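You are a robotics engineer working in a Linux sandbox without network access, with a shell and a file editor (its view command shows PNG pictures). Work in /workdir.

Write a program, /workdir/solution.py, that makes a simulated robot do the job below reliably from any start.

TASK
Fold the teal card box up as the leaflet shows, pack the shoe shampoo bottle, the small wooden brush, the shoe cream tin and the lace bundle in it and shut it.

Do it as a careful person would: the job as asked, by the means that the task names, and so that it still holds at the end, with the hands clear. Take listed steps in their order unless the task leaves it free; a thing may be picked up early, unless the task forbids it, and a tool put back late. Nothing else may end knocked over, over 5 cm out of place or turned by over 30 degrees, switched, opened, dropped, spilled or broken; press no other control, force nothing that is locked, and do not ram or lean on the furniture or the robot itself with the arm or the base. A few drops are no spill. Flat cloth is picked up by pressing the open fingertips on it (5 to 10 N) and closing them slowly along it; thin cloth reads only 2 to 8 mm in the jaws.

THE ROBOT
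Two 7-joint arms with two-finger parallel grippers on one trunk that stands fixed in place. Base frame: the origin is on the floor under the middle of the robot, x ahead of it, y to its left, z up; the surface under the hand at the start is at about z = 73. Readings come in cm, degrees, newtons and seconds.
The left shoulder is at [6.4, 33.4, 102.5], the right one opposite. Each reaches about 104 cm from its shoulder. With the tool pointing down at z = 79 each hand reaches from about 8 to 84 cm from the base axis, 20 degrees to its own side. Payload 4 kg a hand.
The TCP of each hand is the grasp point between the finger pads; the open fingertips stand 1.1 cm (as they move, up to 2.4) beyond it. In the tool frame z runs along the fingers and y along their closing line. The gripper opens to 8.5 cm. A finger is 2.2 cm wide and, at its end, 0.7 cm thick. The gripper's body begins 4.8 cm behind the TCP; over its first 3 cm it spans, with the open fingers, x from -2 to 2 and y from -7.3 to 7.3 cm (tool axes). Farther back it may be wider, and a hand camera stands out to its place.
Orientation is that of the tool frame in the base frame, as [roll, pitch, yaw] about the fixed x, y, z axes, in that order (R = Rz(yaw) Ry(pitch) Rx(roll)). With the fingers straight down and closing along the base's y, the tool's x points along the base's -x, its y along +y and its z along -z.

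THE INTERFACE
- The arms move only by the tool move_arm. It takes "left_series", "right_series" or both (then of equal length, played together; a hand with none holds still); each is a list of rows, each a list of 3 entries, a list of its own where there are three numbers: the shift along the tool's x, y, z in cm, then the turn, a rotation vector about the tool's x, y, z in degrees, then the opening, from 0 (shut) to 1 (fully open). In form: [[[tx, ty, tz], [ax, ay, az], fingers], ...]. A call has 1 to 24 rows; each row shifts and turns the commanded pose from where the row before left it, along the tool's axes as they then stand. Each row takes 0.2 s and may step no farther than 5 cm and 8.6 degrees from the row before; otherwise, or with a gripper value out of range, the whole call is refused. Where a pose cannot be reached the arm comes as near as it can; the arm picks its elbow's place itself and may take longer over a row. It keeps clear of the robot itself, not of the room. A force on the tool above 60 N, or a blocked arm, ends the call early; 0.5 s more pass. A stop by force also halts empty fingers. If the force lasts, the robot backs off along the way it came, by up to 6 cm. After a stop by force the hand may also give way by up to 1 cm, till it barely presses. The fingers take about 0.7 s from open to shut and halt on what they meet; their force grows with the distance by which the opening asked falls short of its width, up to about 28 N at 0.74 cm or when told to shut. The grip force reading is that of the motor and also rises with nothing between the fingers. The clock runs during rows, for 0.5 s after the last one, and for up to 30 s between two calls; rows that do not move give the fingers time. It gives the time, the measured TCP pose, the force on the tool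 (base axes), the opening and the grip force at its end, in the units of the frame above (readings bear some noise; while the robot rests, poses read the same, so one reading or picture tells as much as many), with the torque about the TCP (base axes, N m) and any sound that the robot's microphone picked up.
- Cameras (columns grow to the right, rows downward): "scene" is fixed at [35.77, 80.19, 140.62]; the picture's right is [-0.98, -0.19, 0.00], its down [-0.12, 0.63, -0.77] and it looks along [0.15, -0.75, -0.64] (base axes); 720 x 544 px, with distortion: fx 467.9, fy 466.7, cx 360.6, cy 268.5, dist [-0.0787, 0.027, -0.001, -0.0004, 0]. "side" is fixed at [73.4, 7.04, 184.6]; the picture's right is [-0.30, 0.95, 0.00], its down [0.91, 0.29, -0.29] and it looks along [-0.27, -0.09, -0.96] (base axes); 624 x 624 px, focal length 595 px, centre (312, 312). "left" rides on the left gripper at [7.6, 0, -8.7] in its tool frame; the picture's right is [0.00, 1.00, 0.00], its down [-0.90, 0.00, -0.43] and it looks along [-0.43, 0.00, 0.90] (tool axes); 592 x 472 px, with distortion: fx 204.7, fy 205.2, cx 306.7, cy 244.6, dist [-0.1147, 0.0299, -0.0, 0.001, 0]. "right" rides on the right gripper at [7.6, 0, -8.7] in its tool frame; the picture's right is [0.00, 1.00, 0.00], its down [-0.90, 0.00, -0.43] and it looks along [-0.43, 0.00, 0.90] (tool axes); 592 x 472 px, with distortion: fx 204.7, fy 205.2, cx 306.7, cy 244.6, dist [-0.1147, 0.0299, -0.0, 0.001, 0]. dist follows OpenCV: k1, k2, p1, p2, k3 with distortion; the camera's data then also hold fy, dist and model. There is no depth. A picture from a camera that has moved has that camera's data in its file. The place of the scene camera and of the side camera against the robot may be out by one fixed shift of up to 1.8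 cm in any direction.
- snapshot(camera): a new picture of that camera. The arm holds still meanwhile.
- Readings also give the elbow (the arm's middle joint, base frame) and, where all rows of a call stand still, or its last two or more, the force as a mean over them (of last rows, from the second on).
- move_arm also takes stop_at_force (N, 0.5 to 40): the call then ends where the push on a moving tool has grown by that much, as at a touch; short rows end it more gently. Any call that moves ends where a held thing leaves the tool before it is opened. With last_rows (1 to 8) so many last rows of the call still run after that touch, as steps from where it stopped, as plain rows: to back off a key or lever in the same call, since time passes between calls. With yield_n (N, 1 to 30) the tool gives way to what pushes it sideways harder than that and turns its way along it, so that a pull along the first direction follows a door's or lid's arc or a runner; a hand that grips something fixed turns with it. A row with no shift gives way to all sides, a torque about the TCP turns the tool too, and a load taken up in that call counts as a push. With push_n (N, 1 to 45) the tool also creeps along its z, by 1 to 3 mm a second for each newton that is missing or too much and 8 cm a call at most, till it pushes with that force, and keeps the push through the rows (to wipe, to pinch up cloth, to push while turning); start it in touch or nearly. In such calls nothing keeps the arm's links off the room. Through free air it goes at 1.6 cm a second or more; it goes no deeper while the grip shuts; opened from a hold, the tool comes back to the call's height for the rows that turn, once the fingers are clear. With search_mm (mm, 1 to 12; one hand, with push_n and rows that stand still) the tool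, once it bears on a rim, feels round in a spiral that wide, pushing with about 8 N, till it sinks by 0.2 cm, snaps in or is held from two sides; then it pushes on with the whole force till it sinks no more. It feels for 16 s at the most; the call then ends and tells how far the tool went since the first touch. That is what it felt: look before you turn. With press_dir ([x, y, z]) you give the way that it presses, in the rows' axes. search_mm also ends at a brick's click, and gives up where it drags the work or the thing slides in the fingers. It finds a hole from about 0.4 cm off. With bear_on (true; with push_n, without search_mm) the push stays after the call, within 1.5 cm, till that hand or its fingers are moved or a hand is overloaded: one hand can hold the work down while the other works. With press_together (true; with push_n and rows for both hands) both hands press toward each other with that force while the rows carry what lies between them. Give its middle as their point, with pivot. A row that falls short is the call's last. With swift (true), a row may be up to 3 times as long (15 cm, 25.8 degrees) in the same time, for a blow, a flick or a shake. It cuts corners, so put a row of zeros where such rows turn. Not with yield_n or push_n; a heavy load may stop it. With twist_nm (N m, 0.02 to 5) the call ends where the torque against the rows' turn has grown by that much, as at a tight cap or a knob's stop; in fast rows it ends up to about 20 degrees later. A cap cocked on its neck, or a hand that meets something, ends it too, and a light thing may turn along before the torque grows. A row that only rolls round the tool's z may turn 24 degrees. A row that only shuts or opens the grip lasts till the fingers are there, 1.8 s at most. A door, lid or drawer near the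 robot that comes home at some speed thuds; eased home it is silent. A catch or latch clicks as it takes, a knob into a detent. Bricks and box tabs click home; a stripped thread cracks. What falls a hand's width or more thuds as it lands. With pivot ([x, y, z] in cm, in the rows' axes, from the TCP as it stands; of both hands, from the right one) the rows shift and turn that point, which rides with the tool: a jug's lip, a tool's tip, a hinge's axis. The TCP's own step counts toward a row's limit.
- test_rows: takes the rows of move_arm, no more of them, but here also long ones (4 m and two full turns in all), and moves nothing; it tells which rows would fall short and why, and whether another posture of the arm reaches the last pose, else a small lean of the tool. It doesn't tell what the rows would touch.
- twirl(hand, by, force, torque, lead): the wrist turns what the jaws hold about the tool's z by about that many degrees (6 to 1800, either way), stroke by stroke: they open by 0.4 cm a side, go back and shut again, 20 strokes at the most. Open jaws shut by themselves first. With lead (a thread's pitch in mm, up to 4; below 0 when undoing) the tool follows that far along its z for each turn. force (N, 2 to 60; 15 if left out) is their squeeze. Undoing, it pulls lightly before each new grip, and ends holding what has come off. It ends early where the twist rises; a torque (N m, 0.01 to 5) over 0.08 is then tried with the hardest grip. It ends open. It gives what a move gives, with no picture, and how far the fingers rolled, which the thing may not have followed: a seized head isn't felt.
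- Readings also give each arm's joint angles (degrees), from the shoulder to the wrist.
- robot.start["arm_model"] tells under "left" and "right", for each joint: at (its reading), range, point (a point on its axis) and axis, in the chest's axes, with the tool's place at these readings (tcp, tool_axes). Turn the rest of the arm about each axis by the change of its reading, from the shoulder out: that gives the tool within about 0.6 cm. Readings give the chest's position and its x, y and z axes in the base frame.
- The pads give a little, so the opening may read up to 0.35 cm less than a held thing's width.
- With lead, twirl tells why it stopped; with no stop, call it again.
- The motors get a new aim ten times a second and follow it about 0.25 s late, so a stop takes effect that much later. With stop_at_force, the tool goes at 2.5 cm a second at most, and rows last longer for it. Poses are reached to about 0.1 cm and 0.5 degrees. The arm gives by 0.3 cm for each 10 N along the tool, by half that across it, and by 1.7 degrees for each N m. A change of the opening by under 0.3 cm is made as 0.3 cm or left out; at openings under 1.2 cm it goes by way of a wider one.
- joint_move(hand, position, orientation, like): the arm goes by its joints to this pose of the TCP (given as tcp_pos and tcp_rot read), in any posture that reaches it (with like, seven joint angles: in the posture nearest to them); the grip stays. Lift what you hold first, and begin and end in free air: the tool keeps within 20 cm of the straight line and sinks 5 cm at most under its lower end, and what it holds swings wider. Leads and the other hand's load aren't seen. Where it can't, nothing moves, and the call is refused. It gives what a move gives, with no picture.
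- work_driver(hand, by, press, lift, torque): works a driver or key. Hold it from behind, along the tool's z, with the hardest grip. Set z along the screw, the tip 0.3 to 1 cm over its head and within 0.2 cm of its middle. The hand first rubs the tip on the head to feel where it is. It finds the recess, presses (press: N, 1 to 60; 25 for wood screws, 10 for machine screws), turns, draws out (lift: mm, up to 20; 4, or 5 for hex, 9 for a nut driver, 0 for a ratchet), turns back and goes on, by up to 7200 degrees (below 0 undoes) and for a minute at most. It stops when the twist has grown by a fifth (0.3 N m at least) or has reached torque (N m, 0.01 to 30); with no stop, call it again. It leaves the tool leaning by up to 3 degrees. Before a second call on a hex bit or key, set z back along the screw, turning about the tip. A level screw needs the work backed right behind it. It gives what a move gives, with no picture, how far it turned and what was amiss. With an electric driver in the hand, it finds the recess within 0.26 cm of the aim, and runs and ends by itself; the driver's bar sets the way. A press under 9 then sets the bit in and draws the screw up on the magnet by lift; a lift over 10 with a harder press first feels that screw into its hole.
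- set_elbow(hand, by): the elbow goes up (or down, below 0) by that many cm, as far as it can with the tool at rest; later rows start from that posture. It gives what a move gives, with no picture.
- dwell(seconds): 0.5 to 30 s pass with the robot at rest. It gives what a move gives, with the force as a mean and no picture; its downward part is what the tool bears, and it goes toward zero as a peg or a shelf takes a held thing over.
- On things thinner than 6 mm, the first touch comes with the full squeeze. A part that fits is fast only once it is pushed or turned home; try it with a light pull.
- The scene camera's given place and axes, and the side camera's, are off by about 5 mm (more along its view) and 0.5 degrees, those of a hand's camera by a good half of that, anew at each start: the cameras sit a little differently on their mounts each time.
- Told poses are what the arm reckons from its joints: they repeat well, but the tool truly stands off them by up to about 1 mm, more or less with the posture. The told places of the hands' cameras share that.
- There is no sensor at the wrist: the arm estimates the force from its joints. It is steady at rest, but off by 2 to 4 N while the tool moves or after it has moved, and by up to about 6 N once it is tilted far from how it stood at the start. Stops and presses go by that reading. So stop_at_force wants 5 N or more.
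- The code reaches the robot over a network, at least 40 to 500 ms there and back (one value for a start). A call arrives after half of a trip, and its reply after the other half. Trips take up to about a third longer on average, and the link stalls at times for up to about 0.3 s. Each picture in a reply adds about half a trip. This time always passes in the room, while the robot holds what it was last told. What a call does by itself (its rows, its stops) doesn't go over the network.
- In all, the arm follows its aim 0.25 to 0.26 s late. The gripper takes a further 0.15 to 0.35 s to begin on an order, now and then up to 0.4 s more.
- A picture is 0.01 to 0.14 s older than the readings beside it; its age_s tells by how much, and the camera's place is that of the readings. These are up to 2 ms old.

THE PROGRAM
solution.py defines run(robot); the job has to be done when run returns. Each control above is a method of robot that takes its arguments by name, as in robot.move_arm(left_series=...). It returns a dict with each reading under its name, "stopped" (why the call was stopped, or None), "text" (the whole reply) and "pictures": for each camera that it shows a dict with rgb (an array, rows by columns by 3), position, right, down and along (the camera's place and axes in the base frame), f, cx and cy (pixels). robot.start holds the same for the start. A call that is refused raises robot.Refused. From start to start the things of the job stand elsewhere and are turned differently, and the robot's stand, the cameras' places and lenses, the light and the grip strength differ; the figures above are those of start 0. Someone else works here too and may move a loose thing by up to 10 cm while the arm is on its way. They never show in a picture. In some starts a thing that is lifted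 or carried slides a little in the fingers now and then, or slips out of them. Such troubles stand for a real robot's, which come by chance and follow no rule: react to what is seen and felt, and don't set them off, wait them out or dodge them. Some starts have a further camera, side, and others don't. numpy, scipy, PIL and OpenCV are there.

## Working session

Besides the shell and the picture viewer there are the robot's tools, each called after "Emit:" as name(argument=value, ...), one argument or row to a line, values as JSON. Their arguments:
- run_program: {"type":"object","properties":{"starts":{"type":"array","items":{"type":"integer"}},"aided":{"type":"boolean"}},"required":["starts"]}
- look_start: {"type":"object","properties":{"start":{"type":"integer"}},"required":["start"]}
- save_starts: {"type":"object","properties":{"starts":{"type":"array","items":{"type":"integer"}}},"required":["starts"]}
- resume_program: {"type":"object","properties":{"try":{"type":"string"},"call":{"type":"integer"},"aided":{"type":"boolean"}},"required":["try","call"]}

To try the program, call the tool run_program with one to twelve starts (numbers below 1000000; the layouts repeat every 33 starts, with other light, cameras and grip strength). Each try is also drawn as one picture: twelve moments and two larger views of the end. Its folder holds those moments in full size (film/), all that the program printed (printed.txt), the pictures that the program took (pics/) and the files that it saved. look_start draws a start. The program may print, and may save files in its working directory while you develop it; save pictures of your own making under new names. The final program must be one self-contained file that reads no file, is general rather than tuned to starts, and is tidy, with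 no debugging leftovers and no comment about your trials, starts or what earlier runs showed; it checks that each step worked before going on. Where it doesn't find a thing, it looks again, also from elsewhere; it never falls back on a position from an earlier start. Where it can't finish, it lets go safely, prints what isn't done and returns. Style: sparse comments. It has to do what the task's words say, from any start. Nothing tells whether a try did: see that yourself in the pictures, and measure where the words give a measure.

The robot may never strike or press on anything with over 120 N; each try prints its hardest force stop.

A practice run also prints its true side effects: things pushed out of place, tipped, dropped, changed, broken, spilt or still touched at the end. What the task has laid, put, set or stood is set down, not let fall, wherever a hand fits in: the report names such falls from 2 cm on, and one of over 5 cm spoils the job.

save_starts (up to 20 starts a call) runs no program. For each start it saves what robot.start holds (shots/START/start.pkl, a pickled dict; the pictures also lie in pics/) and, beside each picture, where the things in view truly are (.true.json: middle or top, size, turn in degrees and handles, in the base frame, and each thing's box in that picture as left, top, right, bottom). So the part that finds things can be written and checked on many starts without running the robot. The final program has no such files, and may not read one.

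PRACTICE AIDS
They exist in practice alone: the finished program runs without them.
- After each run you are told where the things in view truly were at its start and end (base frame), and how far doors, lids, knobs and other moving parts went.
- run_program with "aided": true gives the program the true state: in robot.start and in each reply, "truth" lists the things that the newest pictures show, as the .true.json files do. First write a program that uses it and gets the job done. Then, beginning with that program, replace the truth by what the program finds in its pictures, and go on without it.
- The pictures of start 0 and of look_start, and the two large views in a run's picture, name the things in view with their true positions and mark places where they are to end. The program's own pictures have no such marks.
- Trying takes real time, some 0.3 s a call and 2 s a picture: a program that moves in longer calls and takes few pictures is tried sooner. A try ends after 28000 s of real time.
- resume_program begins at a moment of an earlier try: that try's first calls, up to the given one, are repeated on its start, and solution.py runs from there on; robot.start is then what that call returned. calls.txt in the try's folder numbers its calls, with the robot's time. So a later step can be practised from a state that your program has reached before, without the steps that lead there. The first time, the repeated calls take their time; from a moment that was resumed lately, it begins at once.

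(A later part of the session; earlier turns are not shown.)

```bash
cd /workdir; wc -l src/* dev/*
```

```text
     67 src/a_head.py
     86 src/b_card.py
    240 src/c_view.py
     68 src/c_view2.py
    172 src/d_arms.py
    213 src/e_job.py
    332 src/f_fold.py
    197 src/g_pack.py
     79 dev/base.py
      2 dev/build.sh
    201 dev/core.py
     34 dev/dbg.py
     18 dev/e1.py
     44 dev/e10.py
     60 dev/e11.py
     65 dev/e12.py
     44 dev/e2.py
     18 dev/e3.py
     60 dev/e4.py
     29 dev/e5.py
     84 dev/e6.py
     63 dev/e7.py
     77 dev/e8.py
    117 dev/e9.py
      7 dev/m1.py
     13 dev/m2.py
     10 dev/m3.py
      9 dev/mk.py
      9 dev/r.py
      0 dev/src_ctx3
    115 dev/trace.py
   2533 total
```

```bash
cd /workdir; cat src/d_arms.py src/e_job.py
```

```text
def finger_reach(width):
    """How far the fingertips stand beyond the TCP at this opening."""
    return 2.36 - 1.26 * (max(width - 0.8, 0.0) / 7.7) ** 2.15


def bearing(hand, point):
    return math.degrees(math.atan2(point[1] - SHOULDER[hand][1], point[0] - SHOULDER[hand][0]))


def distance(hand, point):
    return math.hypot(point[0] - SHOULDER[hand][0], point[1] - SHOULDER[hand][1])


class Pose:
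    """A hand: the point between its fingertips, the heading of its camera, the lean of its wrist, its opening."""

    def __init__(self, tip, heading, lean=(0.0, 0.0), width=0.0):
        self.tip = np.array(tip, float)
        self.heading = float(heading)
        self.lean = np.array(lean, float)
        self.width = float(width)

    def but(self, **changes):
        return Pose(**{**vars(self), **changes})

    def raised(self, by):
        return self.but(tip=self.tip + UP * by)

    def above(self, height):
        return self.raised(max(TABLE + height - self.tip[2], 0))

    def axes(self):
        return turn([-self.lean[1], self.lean[0], 0]) @ turn([0, 0, self.heading]) @ np.diag([1.0, -1.0, -1.0])

    def tcp(self):
        return self.tip - self.axes()[:, 2] * finger_reach(self.width)

    def wrist(self):
        return self.tcp() - self.axes()[:, 2] * 31.0

    def stretch(self, hand):
        return np.linalg.norm(self.wrist() - SHOULDER[hand])

    def reachable(self, hand, limit=68.5):
        """The same pose, leaning toward the shoulder as far as the arm's length calls for."""
        pose = self
        while pose.stretch(hand) > limit and np.linalg.norm(pose.lean) < 50:
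            pose = pose.but(lean=pose.lean - 2 * way(bearing(hand, self.tip))[:2])
        return pose

    def toward(self, goal, part):
        return Pose(*(a + (b - a) * part for a, b in zip(vars(self).values(), vars(goal).values())))


def pressing(point, toward, lean, heading):
    """Shut fingers that lean toward a direction and touch the point with their lowest edge."""
    half = 1.1 * abs(cos(heading - toward)) + 0.55 * abs(sin(heading - toward))
    return Pose(point + UP * half * sin(lean), heading, lean * way(toward)[:2])


class Arms:
    """Moves the hands through absolute poses and keeps the commanded ones."""

    def __init__(self, robot):
        self.robot = robot
        self.read = dict(robot.start)
        self.aim = {}
        self.loaded = False
        self.clicks = 0
        for hand in HANDS:
            pose = self.actual(hand, min(self.width(hand), FULL))
            roll = self.read[hand + '_joint angles'][6]
            guess = bearing(hand, pose.tip) + (roll if hand == 'right' else -roll)
            self.aim[hand] = pose.but(heading=guess + wrap(pose.heading - guess))

    def actual(self, hand, width=None):
        width = self.width(hand) if width is None else width
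        axes = Rotation.from_euler('xyz', self.read[hand + '_tcp_rot'], degrees=True).as_matrix()
        back = -axes[:, 2]
        side = math.hypot(back[0], back[1])
        lean = back[:2] / max(side, 1e-9) * math.degrees(math.atan2(side, back[2]))
        flat = turn([lean[1], -lean[0], 0]) @ axes
        heading = math.degrees(math.atan2(flat[1, 0], flat[0, 0]))
        if hand in self.aim:
            heading = self.aim[hand].heading + wrap(heading - self.aim[hand].heading)
        return Pose(np.array(self.read[hand + '_tcp_pos']) + axes[:, 2] * finger_reach(width), heading, lean, width)

    def force(self, hand):
        return np.array(self.read[hand + '_wrist_force'], float)

    def width(self, hand):
        return self.read[hand + '_width']

    def steps(self, hand, poses, speed):
        out, last = [], self.aim[hand]
        for pose in poses:
            middle = bearing(hand, pose.wrist())
            pose = pose.but(heading=middle + wrap(pose.heading - middle))
            swing = math.hypot(pose.heading - last.heading, np.linalg.norm(pose.lean - last.lean))
            count = max(1, math.ceil(np.linalg.norm(pose.tip - last.tip) / (0.2 * speed) - 1e-6),
                        math.ceil(np.linalg.norm(pose.tcp() - last.tcp()) / 4.5), math.ceil(swing / 7.5))
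            while any(self.too_long(last.toward(pose, i / count), last.toward(pose, (i + 1) / count)) for i in range(count)):
                count += 1
            out += [last.toward(pose, (i + 1) / count) for i in range(count)]
            last = pose
        return out

    def too_long(self, last, pose):
        shift, swing, _ = self.row(last, pose)
        return np.linalg.norm(shift) > 4.9 or np.linalg.norm(swing) > 8.5

    @staticmethod
    def row(last, pose):
        axes = last.axes()
        return [(axes.T @ (pose.tcp() - last.tcp())).tolist(), rotvec(axes.T @ pose.axes()).tolist(),
                float(np.clip(pose.width / FULL, 0, 1))]

    def take(self, reply):
        self.read.update(reply)
        self.clicks += sum(line.count('click') for line in reply['text'].splitlines() if line.startswith('heard'))

    def move(self, paths, speed=22.0, settle=0, **options):
        """Plays a list of poses for each hand, and raises Trouble where that is stopped or falls short."""
        steps = {hand: self.steps(hand, poses, speed) for hand, poses in paths.items()}
        steps = {hand: s + s[-1:] * settle for hand, s in steps.items()}
        restarts = 0
        while any(steps.values()):
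            count = min(max(map(len, steps.values())), 24)
            part = {hand: (s + s[-1:] * count)[:count] for hand, s in steps.items() if s}
            self.take(self.robot.move_arm(**options, **{
                hand + '_series': [self.row(*pair) for pair in zip([self.aim[hand]] + s, s)] for hand, s in part.items()}))
            text, stopped = self.read['text'], self.read['stopped']
            reason = stopped or next((line for line in text.splitlines() if 'out of reach' in line), None)
            self.aim.update({hand: s[-1] for hand, s in part.items()})
            if not reason:
                steps = {hand: s[count:] for hand, s in steps.items()}
                continue
            steps = {hand: steps.get(hand) or [self.aim[hand]] for hand in HANDS}
            self.resync(HANDS if stopped else part)
            # Card that is meant to slide in the jaws counts as a lost load, too.
            row = re.search(r'stopped in row (\d+).*held thing left', text)
            if self.loaded or not row or restarts > 5:
                raise Trouble(reason)
            restarts += 1
            steps = {hand: self.steps(hand, s[min(int(row.group(1)), len(s)) - 1:], speed) for hand, s in steps.items()}

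    def resync(self, hands):
        self.aim.update({hand: self.actual(hand, self.aim[hand].width) for hand in hands})

    def go(self, hand, *poses, **options):
        self.move({hand: list(poses)}, **options)

    def travel(self, goals, height=10.0, settle=1):
        """Takes each hand up, across and down to its goal."""
        self.move({hand: [self.aim[hand].above(height), goal.above(height), goal] for hand, goal in goals.items()},
                  settle=settle)
        off = [hand for hand, goal in goals.items() if np.linalg.norm(self.actual(hand, goal.width).tip - goal.tip) > 0.6]
        if off and settle:
            self.wait(0.6)
            self.resync(off)
            self.move({hand: [goals[hand]] for hand in off}, settle=1)

    def wait(self, seconds):
        self.take(self.robot.dwell(seconds=seconds))

    def lower_elbow(self, hand, by):
        self.take(self.robot.set_elbow(hand=hand, by=-by))

    def picture(self, camera):
        return self.robot.snapshot(camera=camera)['pictures'][camera]


SLACK = 2.0


class Bench:
    """What is known of the table, the tray and the box, and the moves that all steps share."""

    def __init__(self, robot):
        self.robot = robot
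        self.arms = Arms(robot)
        self.corrections = {hand: np.zeros(6) for hand in HANDS}
        self.box = self.edge = self.tray = None
        self.latched = False
        self.holding = None
        self.bent = set()
        self.goods = {}

    def view(self, camera):
        return View(camera, self.arms.picture(camera), self.corrections.get(camera, np.zeros(6)))

    def overlook(self, hand, point, heading, height=20.0):
        """A pose whose camera has the point in the free half of its picture."""
        tip = np.array([*point[:2], TABLE + height]) - way(heading) * 6
        return Pose(tip, heading, width=FULL).reachable(hand)

    def rest(self, hand):
        return Pose((min(self.edge + 8, 46), 52 if hand == 'left' else -20, TABLE + 22), 0)

    def survey(self):
        """Finds the blank, the table's edge and the tray, and measures how the hands' cameras sit."""
        arms = self.arms
        views = [View(hand, self.robot.start['pictures'][hand]) for hand in HANDS]
        for x, y in ((50, 25), (42, 10), (58, 35), (None, None)):
            self.box, self.edge = find_blank(views), find_edge(views)
            if self.box and self.edge:
                break
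            if x is None:
                raise Trouble('the blank or the edge of the table is nowhere to be seen')
            arms.travel({'left': self.overlook('left', (x, y), -90, 28), 'right': self.overlook('right', (x, y - 45), 90, 28)}, 24)
            views = [self.view(hand) for hand in HANDS]
        for attempt in range(3):
            middle = self.box.point(0, 8, 0)
            beside = (self.edge + 20 + 6 * attempt, -26 - 5 * attempt)
            views = []
            for left, right in ((-90, (beside, 0, 24)), (90, ((self.edge + 10, middle[1] - 22), 90, 16))):
                arms.travel({'left': self.overlook('left', middle + (0, 8, 0), left, 19),
                             'right': self.overlook('right', *right)}, 16, settle=2)
                views += [self.view(hand) for hand in HANDS]
            self.tray = find_tray(views[1::2]) or self.tray
            self.edge = find_edge(views) or self.edge
            first, last = find_blank(views[:1]), find_blank(views[2:3])
            self.box = last or first or self.box
            if first and last and np.linalg.norm(first.origin - last.origin) < 1.2 and abs(wrap(first.yaw - last.yaw)) < 2:
                self.box = fit_box(views, last, corrections=self.corrections)
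                if self.tray:
                    return
        if not self.tray:
            raise Trouble('the tray is nowhere to be seen')

    def look(self, *hands, unsure=None, ranges=None, earlier=()):
        """Updates the box from the hands' cameras. Gives how far it had moved."""
        fixed = ('front', 'top', 'inner') if self.latched else ()
        loose = {name: 3.0 for name, angle in self.box.folds.items() if angle and name not in fixed}
        loose.update({name: 15.0 for name in [*(unsure or ()), *(ranges or ())]})
        found = locate([*earlier, *map(self.view, hands)], self.box, loose, ranges)
        if not found:
            raise Trouble('lost sight of the box')
        moved = np.linalg.norm(found.origin - self.box.origin) + abs(wrap(found.yaw - self.box.yaw)) / 4
        self.box = found
        return moved

    def work_x(self):
        """The near panels either hang well over the table's edge or lie well inside it, within the left hand's reach."""
        return self.edge + 11 if self.edge > 37.5 else max(self.edge + 18.8, 48.5)

    def lid_left(self):
        return cos(self.box.yaw) > 0

    def work_place(self):
        """Where the box is worked on: square to the table's edge, clear of the tray and in reach of both hands."""
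        x = self.work_x()
        if self.latched:
            return Frame(x, max(self.tray_side(x - 14, x + 14) + 14, 4), 0)
        if self.lid_left():
            return Frame(x, max(self.tray_side(x - 17, x + 17) + 26.5, 16), 0)
        return Frame(x, max(self.tray_side(x - 11, x + 11) + 41.5, self.tray_side(x - 17, x + 17) + 35, 18), 180)

    def in_place(self, slack=0.0):
        goal = self.work_place()
        dx, dy, _ = self.box.origin - goal.origin
        return (abs(dx) < 1.1 + slack and -1.5 - slack < dy < 3 + 2 * slack
                and abs(wrap(self.box.yaw - goal.yaw)) < 3.5 + 3 * slack)

    def approach(self, goals, cameras, height=10.0, anywhere=False):
        """Brings the hands over their places on the box, following it if it has been moved meanwhile."""
        for _ in range(4):
            self.arms.travel(goals(), height)
            if self.look(*cameras) < 1.5:
                return
            if not anywhere and not self.in_place(SLACK):
                raise Trouble('the box has been moved')
        raise Trouble('the box does not stay in place')

    def withdraw(self):
        """Opens the fingers where they are and lifts both hands clear."""
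        arms = self.arms
        arms.loaded = False
        self.holding = None
        for hand in sorted(HANDS, key=lambda hand: -arms.width(hand)):
            pose = arms.actual(hand)
            if pose.tip[2] > TABLE + 15:
                continue
            if pose.width > 0.15:
                pose = pose.but(width=min(max(pose.width + 1, 6), FULL)).raised(0.3)
            for path, settle in (([pose], 3), ([pose.above(16)], 0)):
                try:
                    arms.go(hand, *path, speed=12, settle=settle)
                except Trouble:
                    pass

    def clearance(self):
        """A height at which a hand passes over all of the box."""
        return max(self.box.points('border')[:, 2].max() - TABLE + 4, 12)

    def inspect(self, ranges=None):
        """Looks the whole box over from two places, and from others if need be."""
        arms = self.arms
        height = self.clearance() + 4
        arms.travel({'right': self.rest('right')}, height, settle=0)
        for heading, y in ((90, 0), (-90, 8), (0, -4)):
            middle = self.box.point(0, 3, 0)
            arms.travel({'left': self.overlook('left', middle + (7, y, 0), heading, height + 3)}, height)
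            first = self.view('left')
            arms.travel({'left': self.overlook('left', middle + (-6, y, 0), heading, height + 3)}, height)
            try:
                return self.look('left', ranges=ranges, earlier=[first])
            except Trouble:
                continue
        raise Trouble('lost sight of the box')

    def attempt(self, what, action, done, ranges=None, tries=4):
        """Runs a step until it is seen to have worked."""
        for count in range(tries):
            if done():
                return
            try:
                action(count)
            except Trouble as trouble:
                print(f'{what}: {trouble}')
                self.withdraw()
                self.inspect(ranges)
        if not done():
            raise Trouble(f'could not {what}')

    def hold(self, hand, pose, force, brace=None):
        """Presses shut fingers on the card with this force, braced against a push from the direction given."""
        arms = self.arms
        arms.go(hand, pose.raised(1.6), settle=1)
        free, z = arms.force(hand)[2], 0.4 - 0.04 * force
        for _ in range(4):
            arms.go(hand, pose.raised(z), speed=4, settle=1)
            push = arms.force(hand)[2] - free
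            if push > force - 4:
                if brace is not None:
                    arms.go(hand, pose.but(tip=pose.tip + way(brace) * 1.1).raised(z), speed=4)
                return
            z -= (force - push) * np.clip((0.4 - z) / max(push, 1), 0.035, 0.07)
        raise Trouble('the fingers find nothing to press on')

    def tray_side(self, low, high):
        """The largest y that the tray takes up between these two x."""
        rim = [self.tray.point(13.75 * a, 6.25 * b, 0) for t in np.linspace(-1, 1, 21)
               for a, b in ((t, 1), (t, -1), (1, t), (-1, t))]
        return max(y - 2 * max(low - x, x - high, 0) for x, y, _ in rim)

    def slide(self, name, route):
        """Pinches a standing wall and leads the box along a route of (x, y, yaw, tilt)."""
        arms = self.arms
        depth = -0.34 if name == 'front' else 0.1

        def grip(box, z, width, tilt=0.0):
            crease = box.crease(name)
            r = 0.15 + (depth - 0.15) * cos(tilt) + z * sin(tilt)
            return crease.pose((r, 0, z * cos(tilt) + (0.2 - depth) * sin(tilt)), facing, (tilt, 0), width)

        end = self.box.moved(*route[-1][:3])
        facing = min((90, -90), key=lambda d: max(
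            abs(wrap(box.crease(name).yaw + d - bearing('left', box.crease(name).origin))) for box in (self.box, end)))
        self.approach(lambda: {'left': grip(self.box, 10, 4.5)}, ['left'], self.clearance(), anywhere=True)
        arms.go('left', grip(self.box, 3, 4.5))
        arms.go('left', grip(self.box, 3, 0), settle=4)
        if not 0.15 < arms.width('left') < 1.6:
            raise Trouble('the wall is not between the fingers')
        last, path = np.array([*self.box.origin[:2], self.box.yaw, 0.0]), []
        for place in np.array(route, float):
            place[2] = last[2] + wrap(place[2] - last[2])
            count = math.ceil(max(np.linalg.norm(place[:2] - last[:2]) / 1.6, abs(place[2:] - last[2:]).max() / 4, 1))
            for x, y, yaw, tilt in np.linspace(last, place, count + 1)[1:]:
                path.append(grip(self.box.moved(x, y, yaw), 3, 0, tilt))
            last = place
        arms.loaded = True
        try:
            arms.go('left', *path, settle=1)
        finally:
            arms.loaded = False
            here = arms.actual('left')
            yaw = here.heading - facing - PANELS[name].outward
            origin = here.tip - Box(0, 0, yaw).crease(name).point(depth, 0, 0)
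            self.box = self.box.moved(*origin[:2], wrap(yaw))
        arms.go('left', grip(end, 3, 4.5), settle=3)
        arms.go('left', grip(end, 13, 4.5), settle=1)
        self.look('left')
```

```bash
cd /workdir; cat src/f_fold.py
```

```text
LENGTH = {'side': 5.8, 'wing': 5.1, 'inner': 6.05, 'flap': 5.3}


def curl(wall, inner, along, out=0.0):
    """A point of the inner wall in the front crease's axes, with both walls at these slopes."""
    middle = (wall + inner) / 2
    return (5.81 * cos(wall) + 0.68 * cos(middle) + along * cos(inner) + out * sin(inner),
            0.15 + 5.81 * sin(wall) + 0.68 * sin(middle) + along * sin(inner) - out * cos(inner))


class Folder(Bench):
    """The steps of the leaflet."""

    def drag(self, _):
        """Moves the flat blank toward its place under two fingertips, which slip a little as they go."""
        arms = self.arms
        goal = self.work_place()
        self.holding = None
        spots = dict(zip(HANDS if self.lid_left() else HANDS[::-1], (26, -18)))

        def strokes():
            box, out = self.box, {}
            far = max(np.linalg.norm(goal.point(0, y, 0) - box.point(0, y, 0)) for y in spots.values())
            part = min(1, 13 / far)
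            aim = Frame(*(box.origin + (goal.origin - box.origin) * part)[:2], box.yaw + wrap(goal.yaw - box.yaw) * part)
            for hand, y in spots.items():
                while box.point(0, y, 0)[0] < self.edge + 3 and abs(y) > 8:
                    y *= 0.9
                shift = aim.point(0, y, 0) - box.point(0, y, 0)
                start = box.point(0, y, 0) - box.axes[:, 0] * 0.3 * (shift @ box.axes[:, 0])
                ends = start, np.maximum(start + shift * 1.45, (self.edge + 3, -100, 0))
                lean = math.degrees(math.asin(np.clip((max(distance(hand, p) for p in ends) - 67) / 33.4, 0, 0.75)))
                out[hand] = [pressing(p, bearing(hand, start) + 180, lean, bearing(hand, start)) for p in ends]
            return out, int(4 + far * part * 1.2)

        self.approach(lambda: {hand: s[0].raised(9) for hand, s in strokes()[0].items()}, HANDS, 9, anywhere=True)
        if self.in_place():
            return
        lines, count = strokes()
        arms.move({hand: [start.raised(1.2)] for hand, (start, _) in lines.items()})
        arms.move({hand: [start.raised(-0.1)] for hand, (start, _) in lines.items()}, speed=3, settle=1)
        arms.move({hand: [start.toward(end, (i + 1) / count).raised(-0.1) for i in range(count)]
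                   for hand, (start, end) in lines.items()}, settle=1)
        arms.move({hand: [arms.aim[hand].raised(10)] for hand in HANDS}, settle=1)
        shifts = [(end.tip - start.tip) / 1.45 for start, end in lines.values()]
        ends = [self.box.point(0, y, 0) + shift for y, shift in zip(spots.values(), shifts)]
        along = ends[0] - ends[1]
        middle = (18 * ends[0] + 26 * ends[1]) / 44
        self.box = self.box.moved(*middle[:2], math.degrees(math.atan2(along[1], along[0])) - 90)
        self.look(*HANDS)

    def pry(self, hand, crease, length, y, heading, count):
        """Lifts a flat panel a little, by the friction of a finger pushed against its cut edge."""
        arms = self.arms

        def at(r, z):
            return crease.pose((r + 0.55, y, z), heading, (2, 0))

        inward = cos(crease.yaw - bearing(hand, crease.origin))
        deeper = 0.08 * (count % 2)
        arms.go(hand, at(length + 0.6, 0.8), settle=1)
        arms.go(hand, at(length + 0.6, -0.2 - deeper), speed=3)
        push, z = 1.9, min(-0.1, -0.15 - 0.45 * inward) - deeper
        arms.go(hand, at(length, -0.12 - 0.1 * max(inward, 0) - deeper), at(length - push, z), speed=2)
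        z += 0.5
        arms.go(hand, at(length - push, z), speed=0.6, settle=1)
        for _ in range(2):
            miss = 18 - arms.force(hand) @ crease.axes[:, 0]
            if miss < 2:
                break
            if miss > 12:
                raise Trouble('the finger slipped over the edge of the card')
            push += 0.12 * miss
            z -= 0.022 * inward * miss
            arms.go(hand, at(length - push, z), speed=2, settle=1)
        arms.go(hand, *[at(length * cos(t) - push, z + (length - 0.5) * (sin(t) - sin(3))) for t in range(5, 39, 3)])
        if arms.force(hand) @ crease.axes[:, 0] < 6:
            raise Trouble('the card slipped off the finger')
        arms.go(hand, at(length + 1.2, 3.5), speed=8)

    def stand(self, hand, name, y, heading, count):
        """Stands a flat panel of the held blank up, and ends with it pinched."""
        arms = self.arms
        length = LENGTH[name if isinstance(name, str) else name[0]]

        def crease():
            return self.box.at(0, -15.3, -90) if name == 'inner' else self.box.crease(name)

        def at(r, z, width=6.5, lean=5):
            return crease().pose((r - width / 2, y, z + width / 2 * sin(lean)), heading, (lean, 0), width)

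        if self.box.folds[name] < 20:
            self.look(hand)
            self.pry(hand, crease(), length, y, heading, count)
            self.box.folds[name] = 14.0
        arms.go(hand, at(length + 1.0, 9), settle=3)
        self.look(hand)
        scale = length / 5.8
        arms.go(hand, at(length + 1.0, 3))
        arms.go(hand, at(length + 1.0, 0.2), speed=10)
        arms.go(hand, *[at(r * scale, z * scale) for r, z in
                        ((4.7, 0.2), (4.5, 1.0), (4.2, 1.7), (3.8, 2.3), (3.2, 2.8), (2.4, 3.1))], speed=2.5)
        arms.go(hand, at(1.0, 3.5 * scale, 3, 0), at(0.15, 3.6 * scale, 0, 0), speed=3, settle=3)
        if not 0.12 < arms.width(hand) < 0.8:
            raise Trouble('the card is not between the fingers')
        self.box.folds[name] = 45.0

    def bend_over(self, hand, name, y, heading, top, seconds):
        """Creases a panel well past upright, since card springs back."""
        arms = self.arms
        crease, length = self.box.crease(name), LENGTH[name[0]]
        radius = length - 0.9

        def at(r, z):
            return crease.pose((r - 1.25, y, z), heading, width=2.5)

        def bent(angle):
            return at(radius * cos(angle) + 0.15 * sin(angle), 0.15 + radius * sin(angle) - 0.15 * cos(angle))

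        arms.go(hand, at(0.6, length * 0.62), settle=2)
        arms.go(hand, *map(bent, [*range(90, top, 6), top]), settle=1)
        extra = 0
        for _ in range(3):
            lag = arms.actual(hand).tip[2] - bent(top).tip[2]
            if lag < 0.25:
                break
            extra = min(extra + lag * 0.7, 1.0)
            arms.go(hand, bent(top).raised(-extra), settle=4)
        arms.go(hand, bent(top).raised(-0.4 * extra))
        arms.wait(seconds)
        arms.go(hand, *map(bent, range(top, 90, -10)), at(1.25, radius), at(1.25, 10))
        self.box.folds[name] = top * 0.58

    def fold_up(self, name, count):
        """Folds a side or a lid wing up with the left hand while the right one holds the blank down."""
        arms = self.arms
        kind, side = name
        sign = math.copysign(1, self.box.crease(name).axes[1, 1])
        pry_y, bend_y, hold_y, lean, top = (1, 1, -1, 35, 154) if kind == 'side' else (0, 2.5, -2, 38, 162)

        def held():
            return pressing(self.box.crease(name).point(-abs(PANELS[name].hinge[0]), hold_y * sign, 0), -90, lean, -90)

        def hover(r, z):
            return self.box.crease(name).pose((r, pry_y * sign, z), 90 * sign)

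        self.approach(lambda: {'left': hover(LENGTH[kind] + 1.2, 10), 'right': held().raised(12)}, ['left'])
        self.hold('right', held(), 37, self.box.crease(name).yaw)
        self.stand('left', name, pry_y * sign, 90 * sign, count)
        more = 6 if name in self.bent else 0
        self.bend_over('left', name, bend_y * sign, 90 * sign, top + more, 5 + more)
        self.bent.add(name)
        lifted = arms.aim['right'].raised(13)
        arms.move({'right': [lifted, lifted.but(tip=lifted.tip - (0, 6, 0))], 'left': [hover(0, 15), hover(-2, 15)]}, settle=1)
        ears = [('ear', side, end) for end in (1, -1) if kind == 'side']
        self.box.folds.update(dict.fromkeys(ears, -22.0))
        self.look('left', unsure=[name, *ears])

    def fold_ear(self, name, _):
        arms = self.arms
        _, side, end = name
        slope = min(self.box.folds['side', side], 90)
        up = np.array([side * cos(slope), 0, sin(slope)])
        inward = np.array([-side * sin(slope), 0, cos(slope)])
        away = bearing('left', self.box.point(side * 10, end * 9, 0))
        heading = min((90, 270), key=lambda d: abs(wrap(self.box.yaw + d + side * end * 69 - away)))
        begin = float(np.clip(self.box.folds[name], -30, 90))

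        def at(angle, width, height=3.2):
            point = np.array([side * 10.15, end * 8.82, 0.15]) + up * height + 4.3 * (
                cos(angle) * np.array([0, end, 0]) + sin(angle) * inward)
            return self.box.pose(point, heading + side * end * angle, (side * (90 - slope), 0), width)

        def held():
            return pressing(self.box.point(-side * 6, -19 if self.lid_left() else 19, 0), -90, 35, -90)

        if self.holding == side:
            self.approach(lambda: {'left': at(begin, 6, 10.5)}, ['left'])
        else:
            self.approach(lambda: {'left': at(begin, 6, 10.5), 'right': held().raised(11)}, ['left'])
            self.hold('right', held(), 15)
            self.look('left')
        self.holding = None
        arms.go('left', at(begin, 6))
        arms.go('left', at(begin, 0), speed=2, settle=4)
        if not 0.12 < arms.width('left') < 0.8:
            raise Trouble('the ear is not between the fingers')
        arms.go('left', *[at(angle, 0) for angle in np.linspace(begin, 150, math.ceil((150 - begin) / 6) + 1)[1:]], settle=1)
        arms.wait(4.5)
        arms.go('left', *[at(angle, 0) for angle in range(144, 83, -6)])
        arms.go('left', at(84, 3), settle=3)
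        arms.go('left', at(84, 3, 11), settle=1)
        self.box.folds[name] = 84.0
        self.look('left', unsure=[name])
        self.holding = side

    def roll_front(self, count):
        """Raises the front wall, rolls the inner wall over the ears and presses its tabs home."""
        arms = self.arms
        hand = 'right' if self.lid_left() else 'left'
        holder = OTHER[hand]
        sign = 1 if self.lid_left() else -1
        heading = 90 * sign

        def held():
            return pressing(self.box.point(0, 3, 0), self.box.yaw + 90, 35, self.box.yaw + 90 - heading)

        def at(r, z, width, lean=0):
            return self.box.crease('front').pose(
                (r - width / 2 * cos(lean), 0, z + width / 2 * sin(lean)), heading, (lean, 0), width)

        self.holding = None
        arms.clicks = 0
        flat = self.box.folds['front'] < 20
        self.approach(lambda: {hand: at(13.4, 10 if flat else 14, 0), holder: held().raised(13)}, [hand], 12)
        self.hold(holder, held(), 30)
        if flat:
            self.stand(hand, 'inner', 0, heading, count)
            arms.go(hand, *[at(*curl(wall, 90, 3.3), 0) for wall in range(5, 51, 5)], speed=5)
            arms.go(hand, at(*curl(50, 90, 3.3, 0.15), 2), settle=2)
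            arms.go(hand, *[at(*curl(wall, inner, 4.2, 0.15), 2)
                            for wall, inner in ((60, 112), (75, 131), (90, 149), (90, 165), (88, 182))], speed=4)
            arms.go(hand, at(-3.5, 9, 2), at(1, 10, 2), at(3, 13, 2), speed=8)
            self.box.folds.update({'front': 45.0, 'top': 2.0, 'inner': 41.0})
        arms.go(hand, at(11.5, 11, 5.5, 20), at(11.5, 9, 5.5, 45), at(11.5, 4.9, 5.5, 45))
        arms.go(hand, *[at(*place) for place in (
            (7, 4.9, 5.5, 45), (3.9, 4.9, 5.5, 45), (2, 4.5, 5.5, 45), (0.3, 4.1, 5.5, 45), (0.15, 4.1, 5.0, 30),
            (0.15, 4.1, 4.5, 15), (0.15, 3.9, 4.0, 0))], speed=3, settle=1)
        for z, width in ((2.4, 3.5), (1.7, 2.2), (1.7, 1.2)):
            arms.go(hand, at(0.15, z, width), speed=3, settle=1)
        self.box.folds.update({'front': 90.0, 'top': 50.0, 'inner': 124.0})
        crease = self.box.crease('front')
        cage = crease.pose((-0.45, 2 * sign, 1.9), heading, (0, 15 * sign), 1.5)
        arms.go(hand, crease.pose((-0.45, 0, 1.9), heading, width=1.5), cage, speed=3, settle=2)

        ridge = crease.pose((-0.6, -5 * sign, 6.1), heading, (-20, -20 * sign))
        if hand == 'left':
            arms.lower_elbow(hand, 9)
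        arms.go(holder, arms.aim[holder].raised(10), ridge.raised(4))
        self.hold(holder, ridge, 34)
        for width in (1.2, 0, 1.3) * 3:
            if arms.clicks < 2:
                arms.go(hand, cage.but(width=width), settle=5)
        arms.go(holder, ridge.raised(4), self.rest(holder))
        arms.go(hand, cage.but(width=6.5), settle=4)
        arms.go(hand, cage.but(width=6.5).raised(8), at(-3, 15, 0), settle=1)
        self.box.folds.update({'front': 90.0, 'top': 84.0, 'inner': 96.0})
        self.box.folds.update({(kind, side, *end): 89.0 for side in (1, -1) for kind, end in (('side', ()), ('ear', (-1,)))})
        if arms.clicks < 2:
            raise Trouble('the tabs did not both click home')
        self.look(hand, unsure=['front'])

    def turn_box(self, _):
        """Brings the box beside the tray. To turn it round, its lid is lifted and swung past the robot."""
        goal = self.work_place()
        route = [(*goal.origin[:2], 0, 0)]
        if abs(wrap(self.box.yaw)) > 40:
            x = min(self.edge + 19, 55.5)
            y = max(SHOULDER['left'][1] - math.sqrt(68 ** 2 - (x + 11.7) ** 2), self.tray_side(x - 15, x + 15) + 19, 4)
            swing = [(x, y, yaw, 15) for yaw in (135, 90, 45) if yaw < self.box.yaw % 360 - 10]
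            route = [(*self.box.origin[:2], self.box.yaw, 15), *swing, (goal.origin[0], y, 15, 15), *route]
        self.arms.travel({'right': self.rest('right').but(tip=(self.edge + 4, -30, TABLE + 22))}, settle=0)
        self.slide('front', route)

    def watch(self):
        """Where the left hand waits over the open lid, with the box in its picture."""
        return self.box.pose((-7, 30, 27), 0, width=FULL)

    def raise_lid(self, count):
        """Stands the lid's flap up and, by it, raises the back wall and the lid."""
        arms = self.arms

        def held(y, lean):
            return pressing(self.box.point(0, y, 0), -90, lean, -90)

        def at(back, width, along=3.3):
            slope = 90 + max(back - 45, 0)
            return self.box.crease('back').pose((23.1 * cos(back) + along * cos(slope), 0, 0.15 + 23.1 * sin(back) + along * sin(slope)),
                                                -90, (90 - slope, 0), width)

        self.approach(lambda: {'left': self.box.crease('flap').pose((6.5, 0, 10), -90), 'right': held(23.5, 38).raised(13)},
                      ['left'], self.clearance())
        self.hold('right', held(23.5, 38), 32)
        self.stand('left', 'flap', 0, -90, count)
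        arms.go('right', arms.aim['right'].raised(13), held(1, 30).raised(12))
        self.hold('right', held(1, 30), 25)
        arms.go('left', *[at(back, 0) for back in range(4, 93, 4)], speed=8)
        arms.wait(5)
        arms.go('left', *[at(back, 0) for back in range(88, 47, -4)], speed=8)
        arms.go('left', at(48, 5), settle=3)
        arms.go('left', at(48, 5, 10))
        self.box.folds.update({'back': 34.0, 'flap': 46.0})
        arms.move({'right': [arms.aim['right'].raised(13), self.overlook('right', self.box.point(14, 6, 0), 90, 17)],
                   'left': [arms.aim['left'].raised(4), self.watch()]}, settle=1)
        self.look(*HANDS, ranges={'back': (0, 60), 'flap': (0, 90)})

    def put_in_place(self):
        if self.latched:
            self.attempt('move the box beside the tray', self.turn_box, self.in_place)
        elif self.box.folds['front'] < 20:
            self.attempt('lay the blank straight', self.drag, self.in_place, tries=10)

    def step(self, what, action, done, ranges, exact=False):
        """Attempts a step, and first brings the box back whenever it has strayed."""
        def act(count):
            if not self.in_place(0 if exact and count else SLACK):
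                self.put_in_place()
            action(count)

        self.attempt(what, act, done, ranges, 6)

    def fold(self):
        """The leaflet's steps up to the open box."""
        def angle(name):
            return self.box.folds[name]

        near = -1 if self.lid_left() else 1
        if not self.latched:
            self.put_in_place()
        for name in (('side', near), ('side', -near)):
            self.step('fold a side up', partial(self.fold_up, name), lambda: angle(name) > 82, {name: (0, 96)}, True)
        for name in [('ear', side, end) for side in (near, -near) for end in (1, -1)]:
            self.step('fold an ear in', partial(self.fold_ear, name), lambda: angle(name) > 70, {name: (-36, 96)})
        self.step('lock the front wall', self.roll_front, lambda: angle('front') > 82, {'front': (0, 90), 'inner': (0, 120)})
        self.latched = True
        self.box.folds.update({'front': 90.0, 'top': 84.0, 'inner': 96.0})
        self.put_in_place()
        for name in (('wing', -1), ('wing', 1)):
            self.step('fold a lid wing up', partial(self.fold_up, name), lambda: angle(name) > 88, {name: (0, 108)}, True)
        self.step('raise the lid', self.raise_lid, lambda: angle('back') > 20, {'back': (0, 60), 'flap': (0, 96)})
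```

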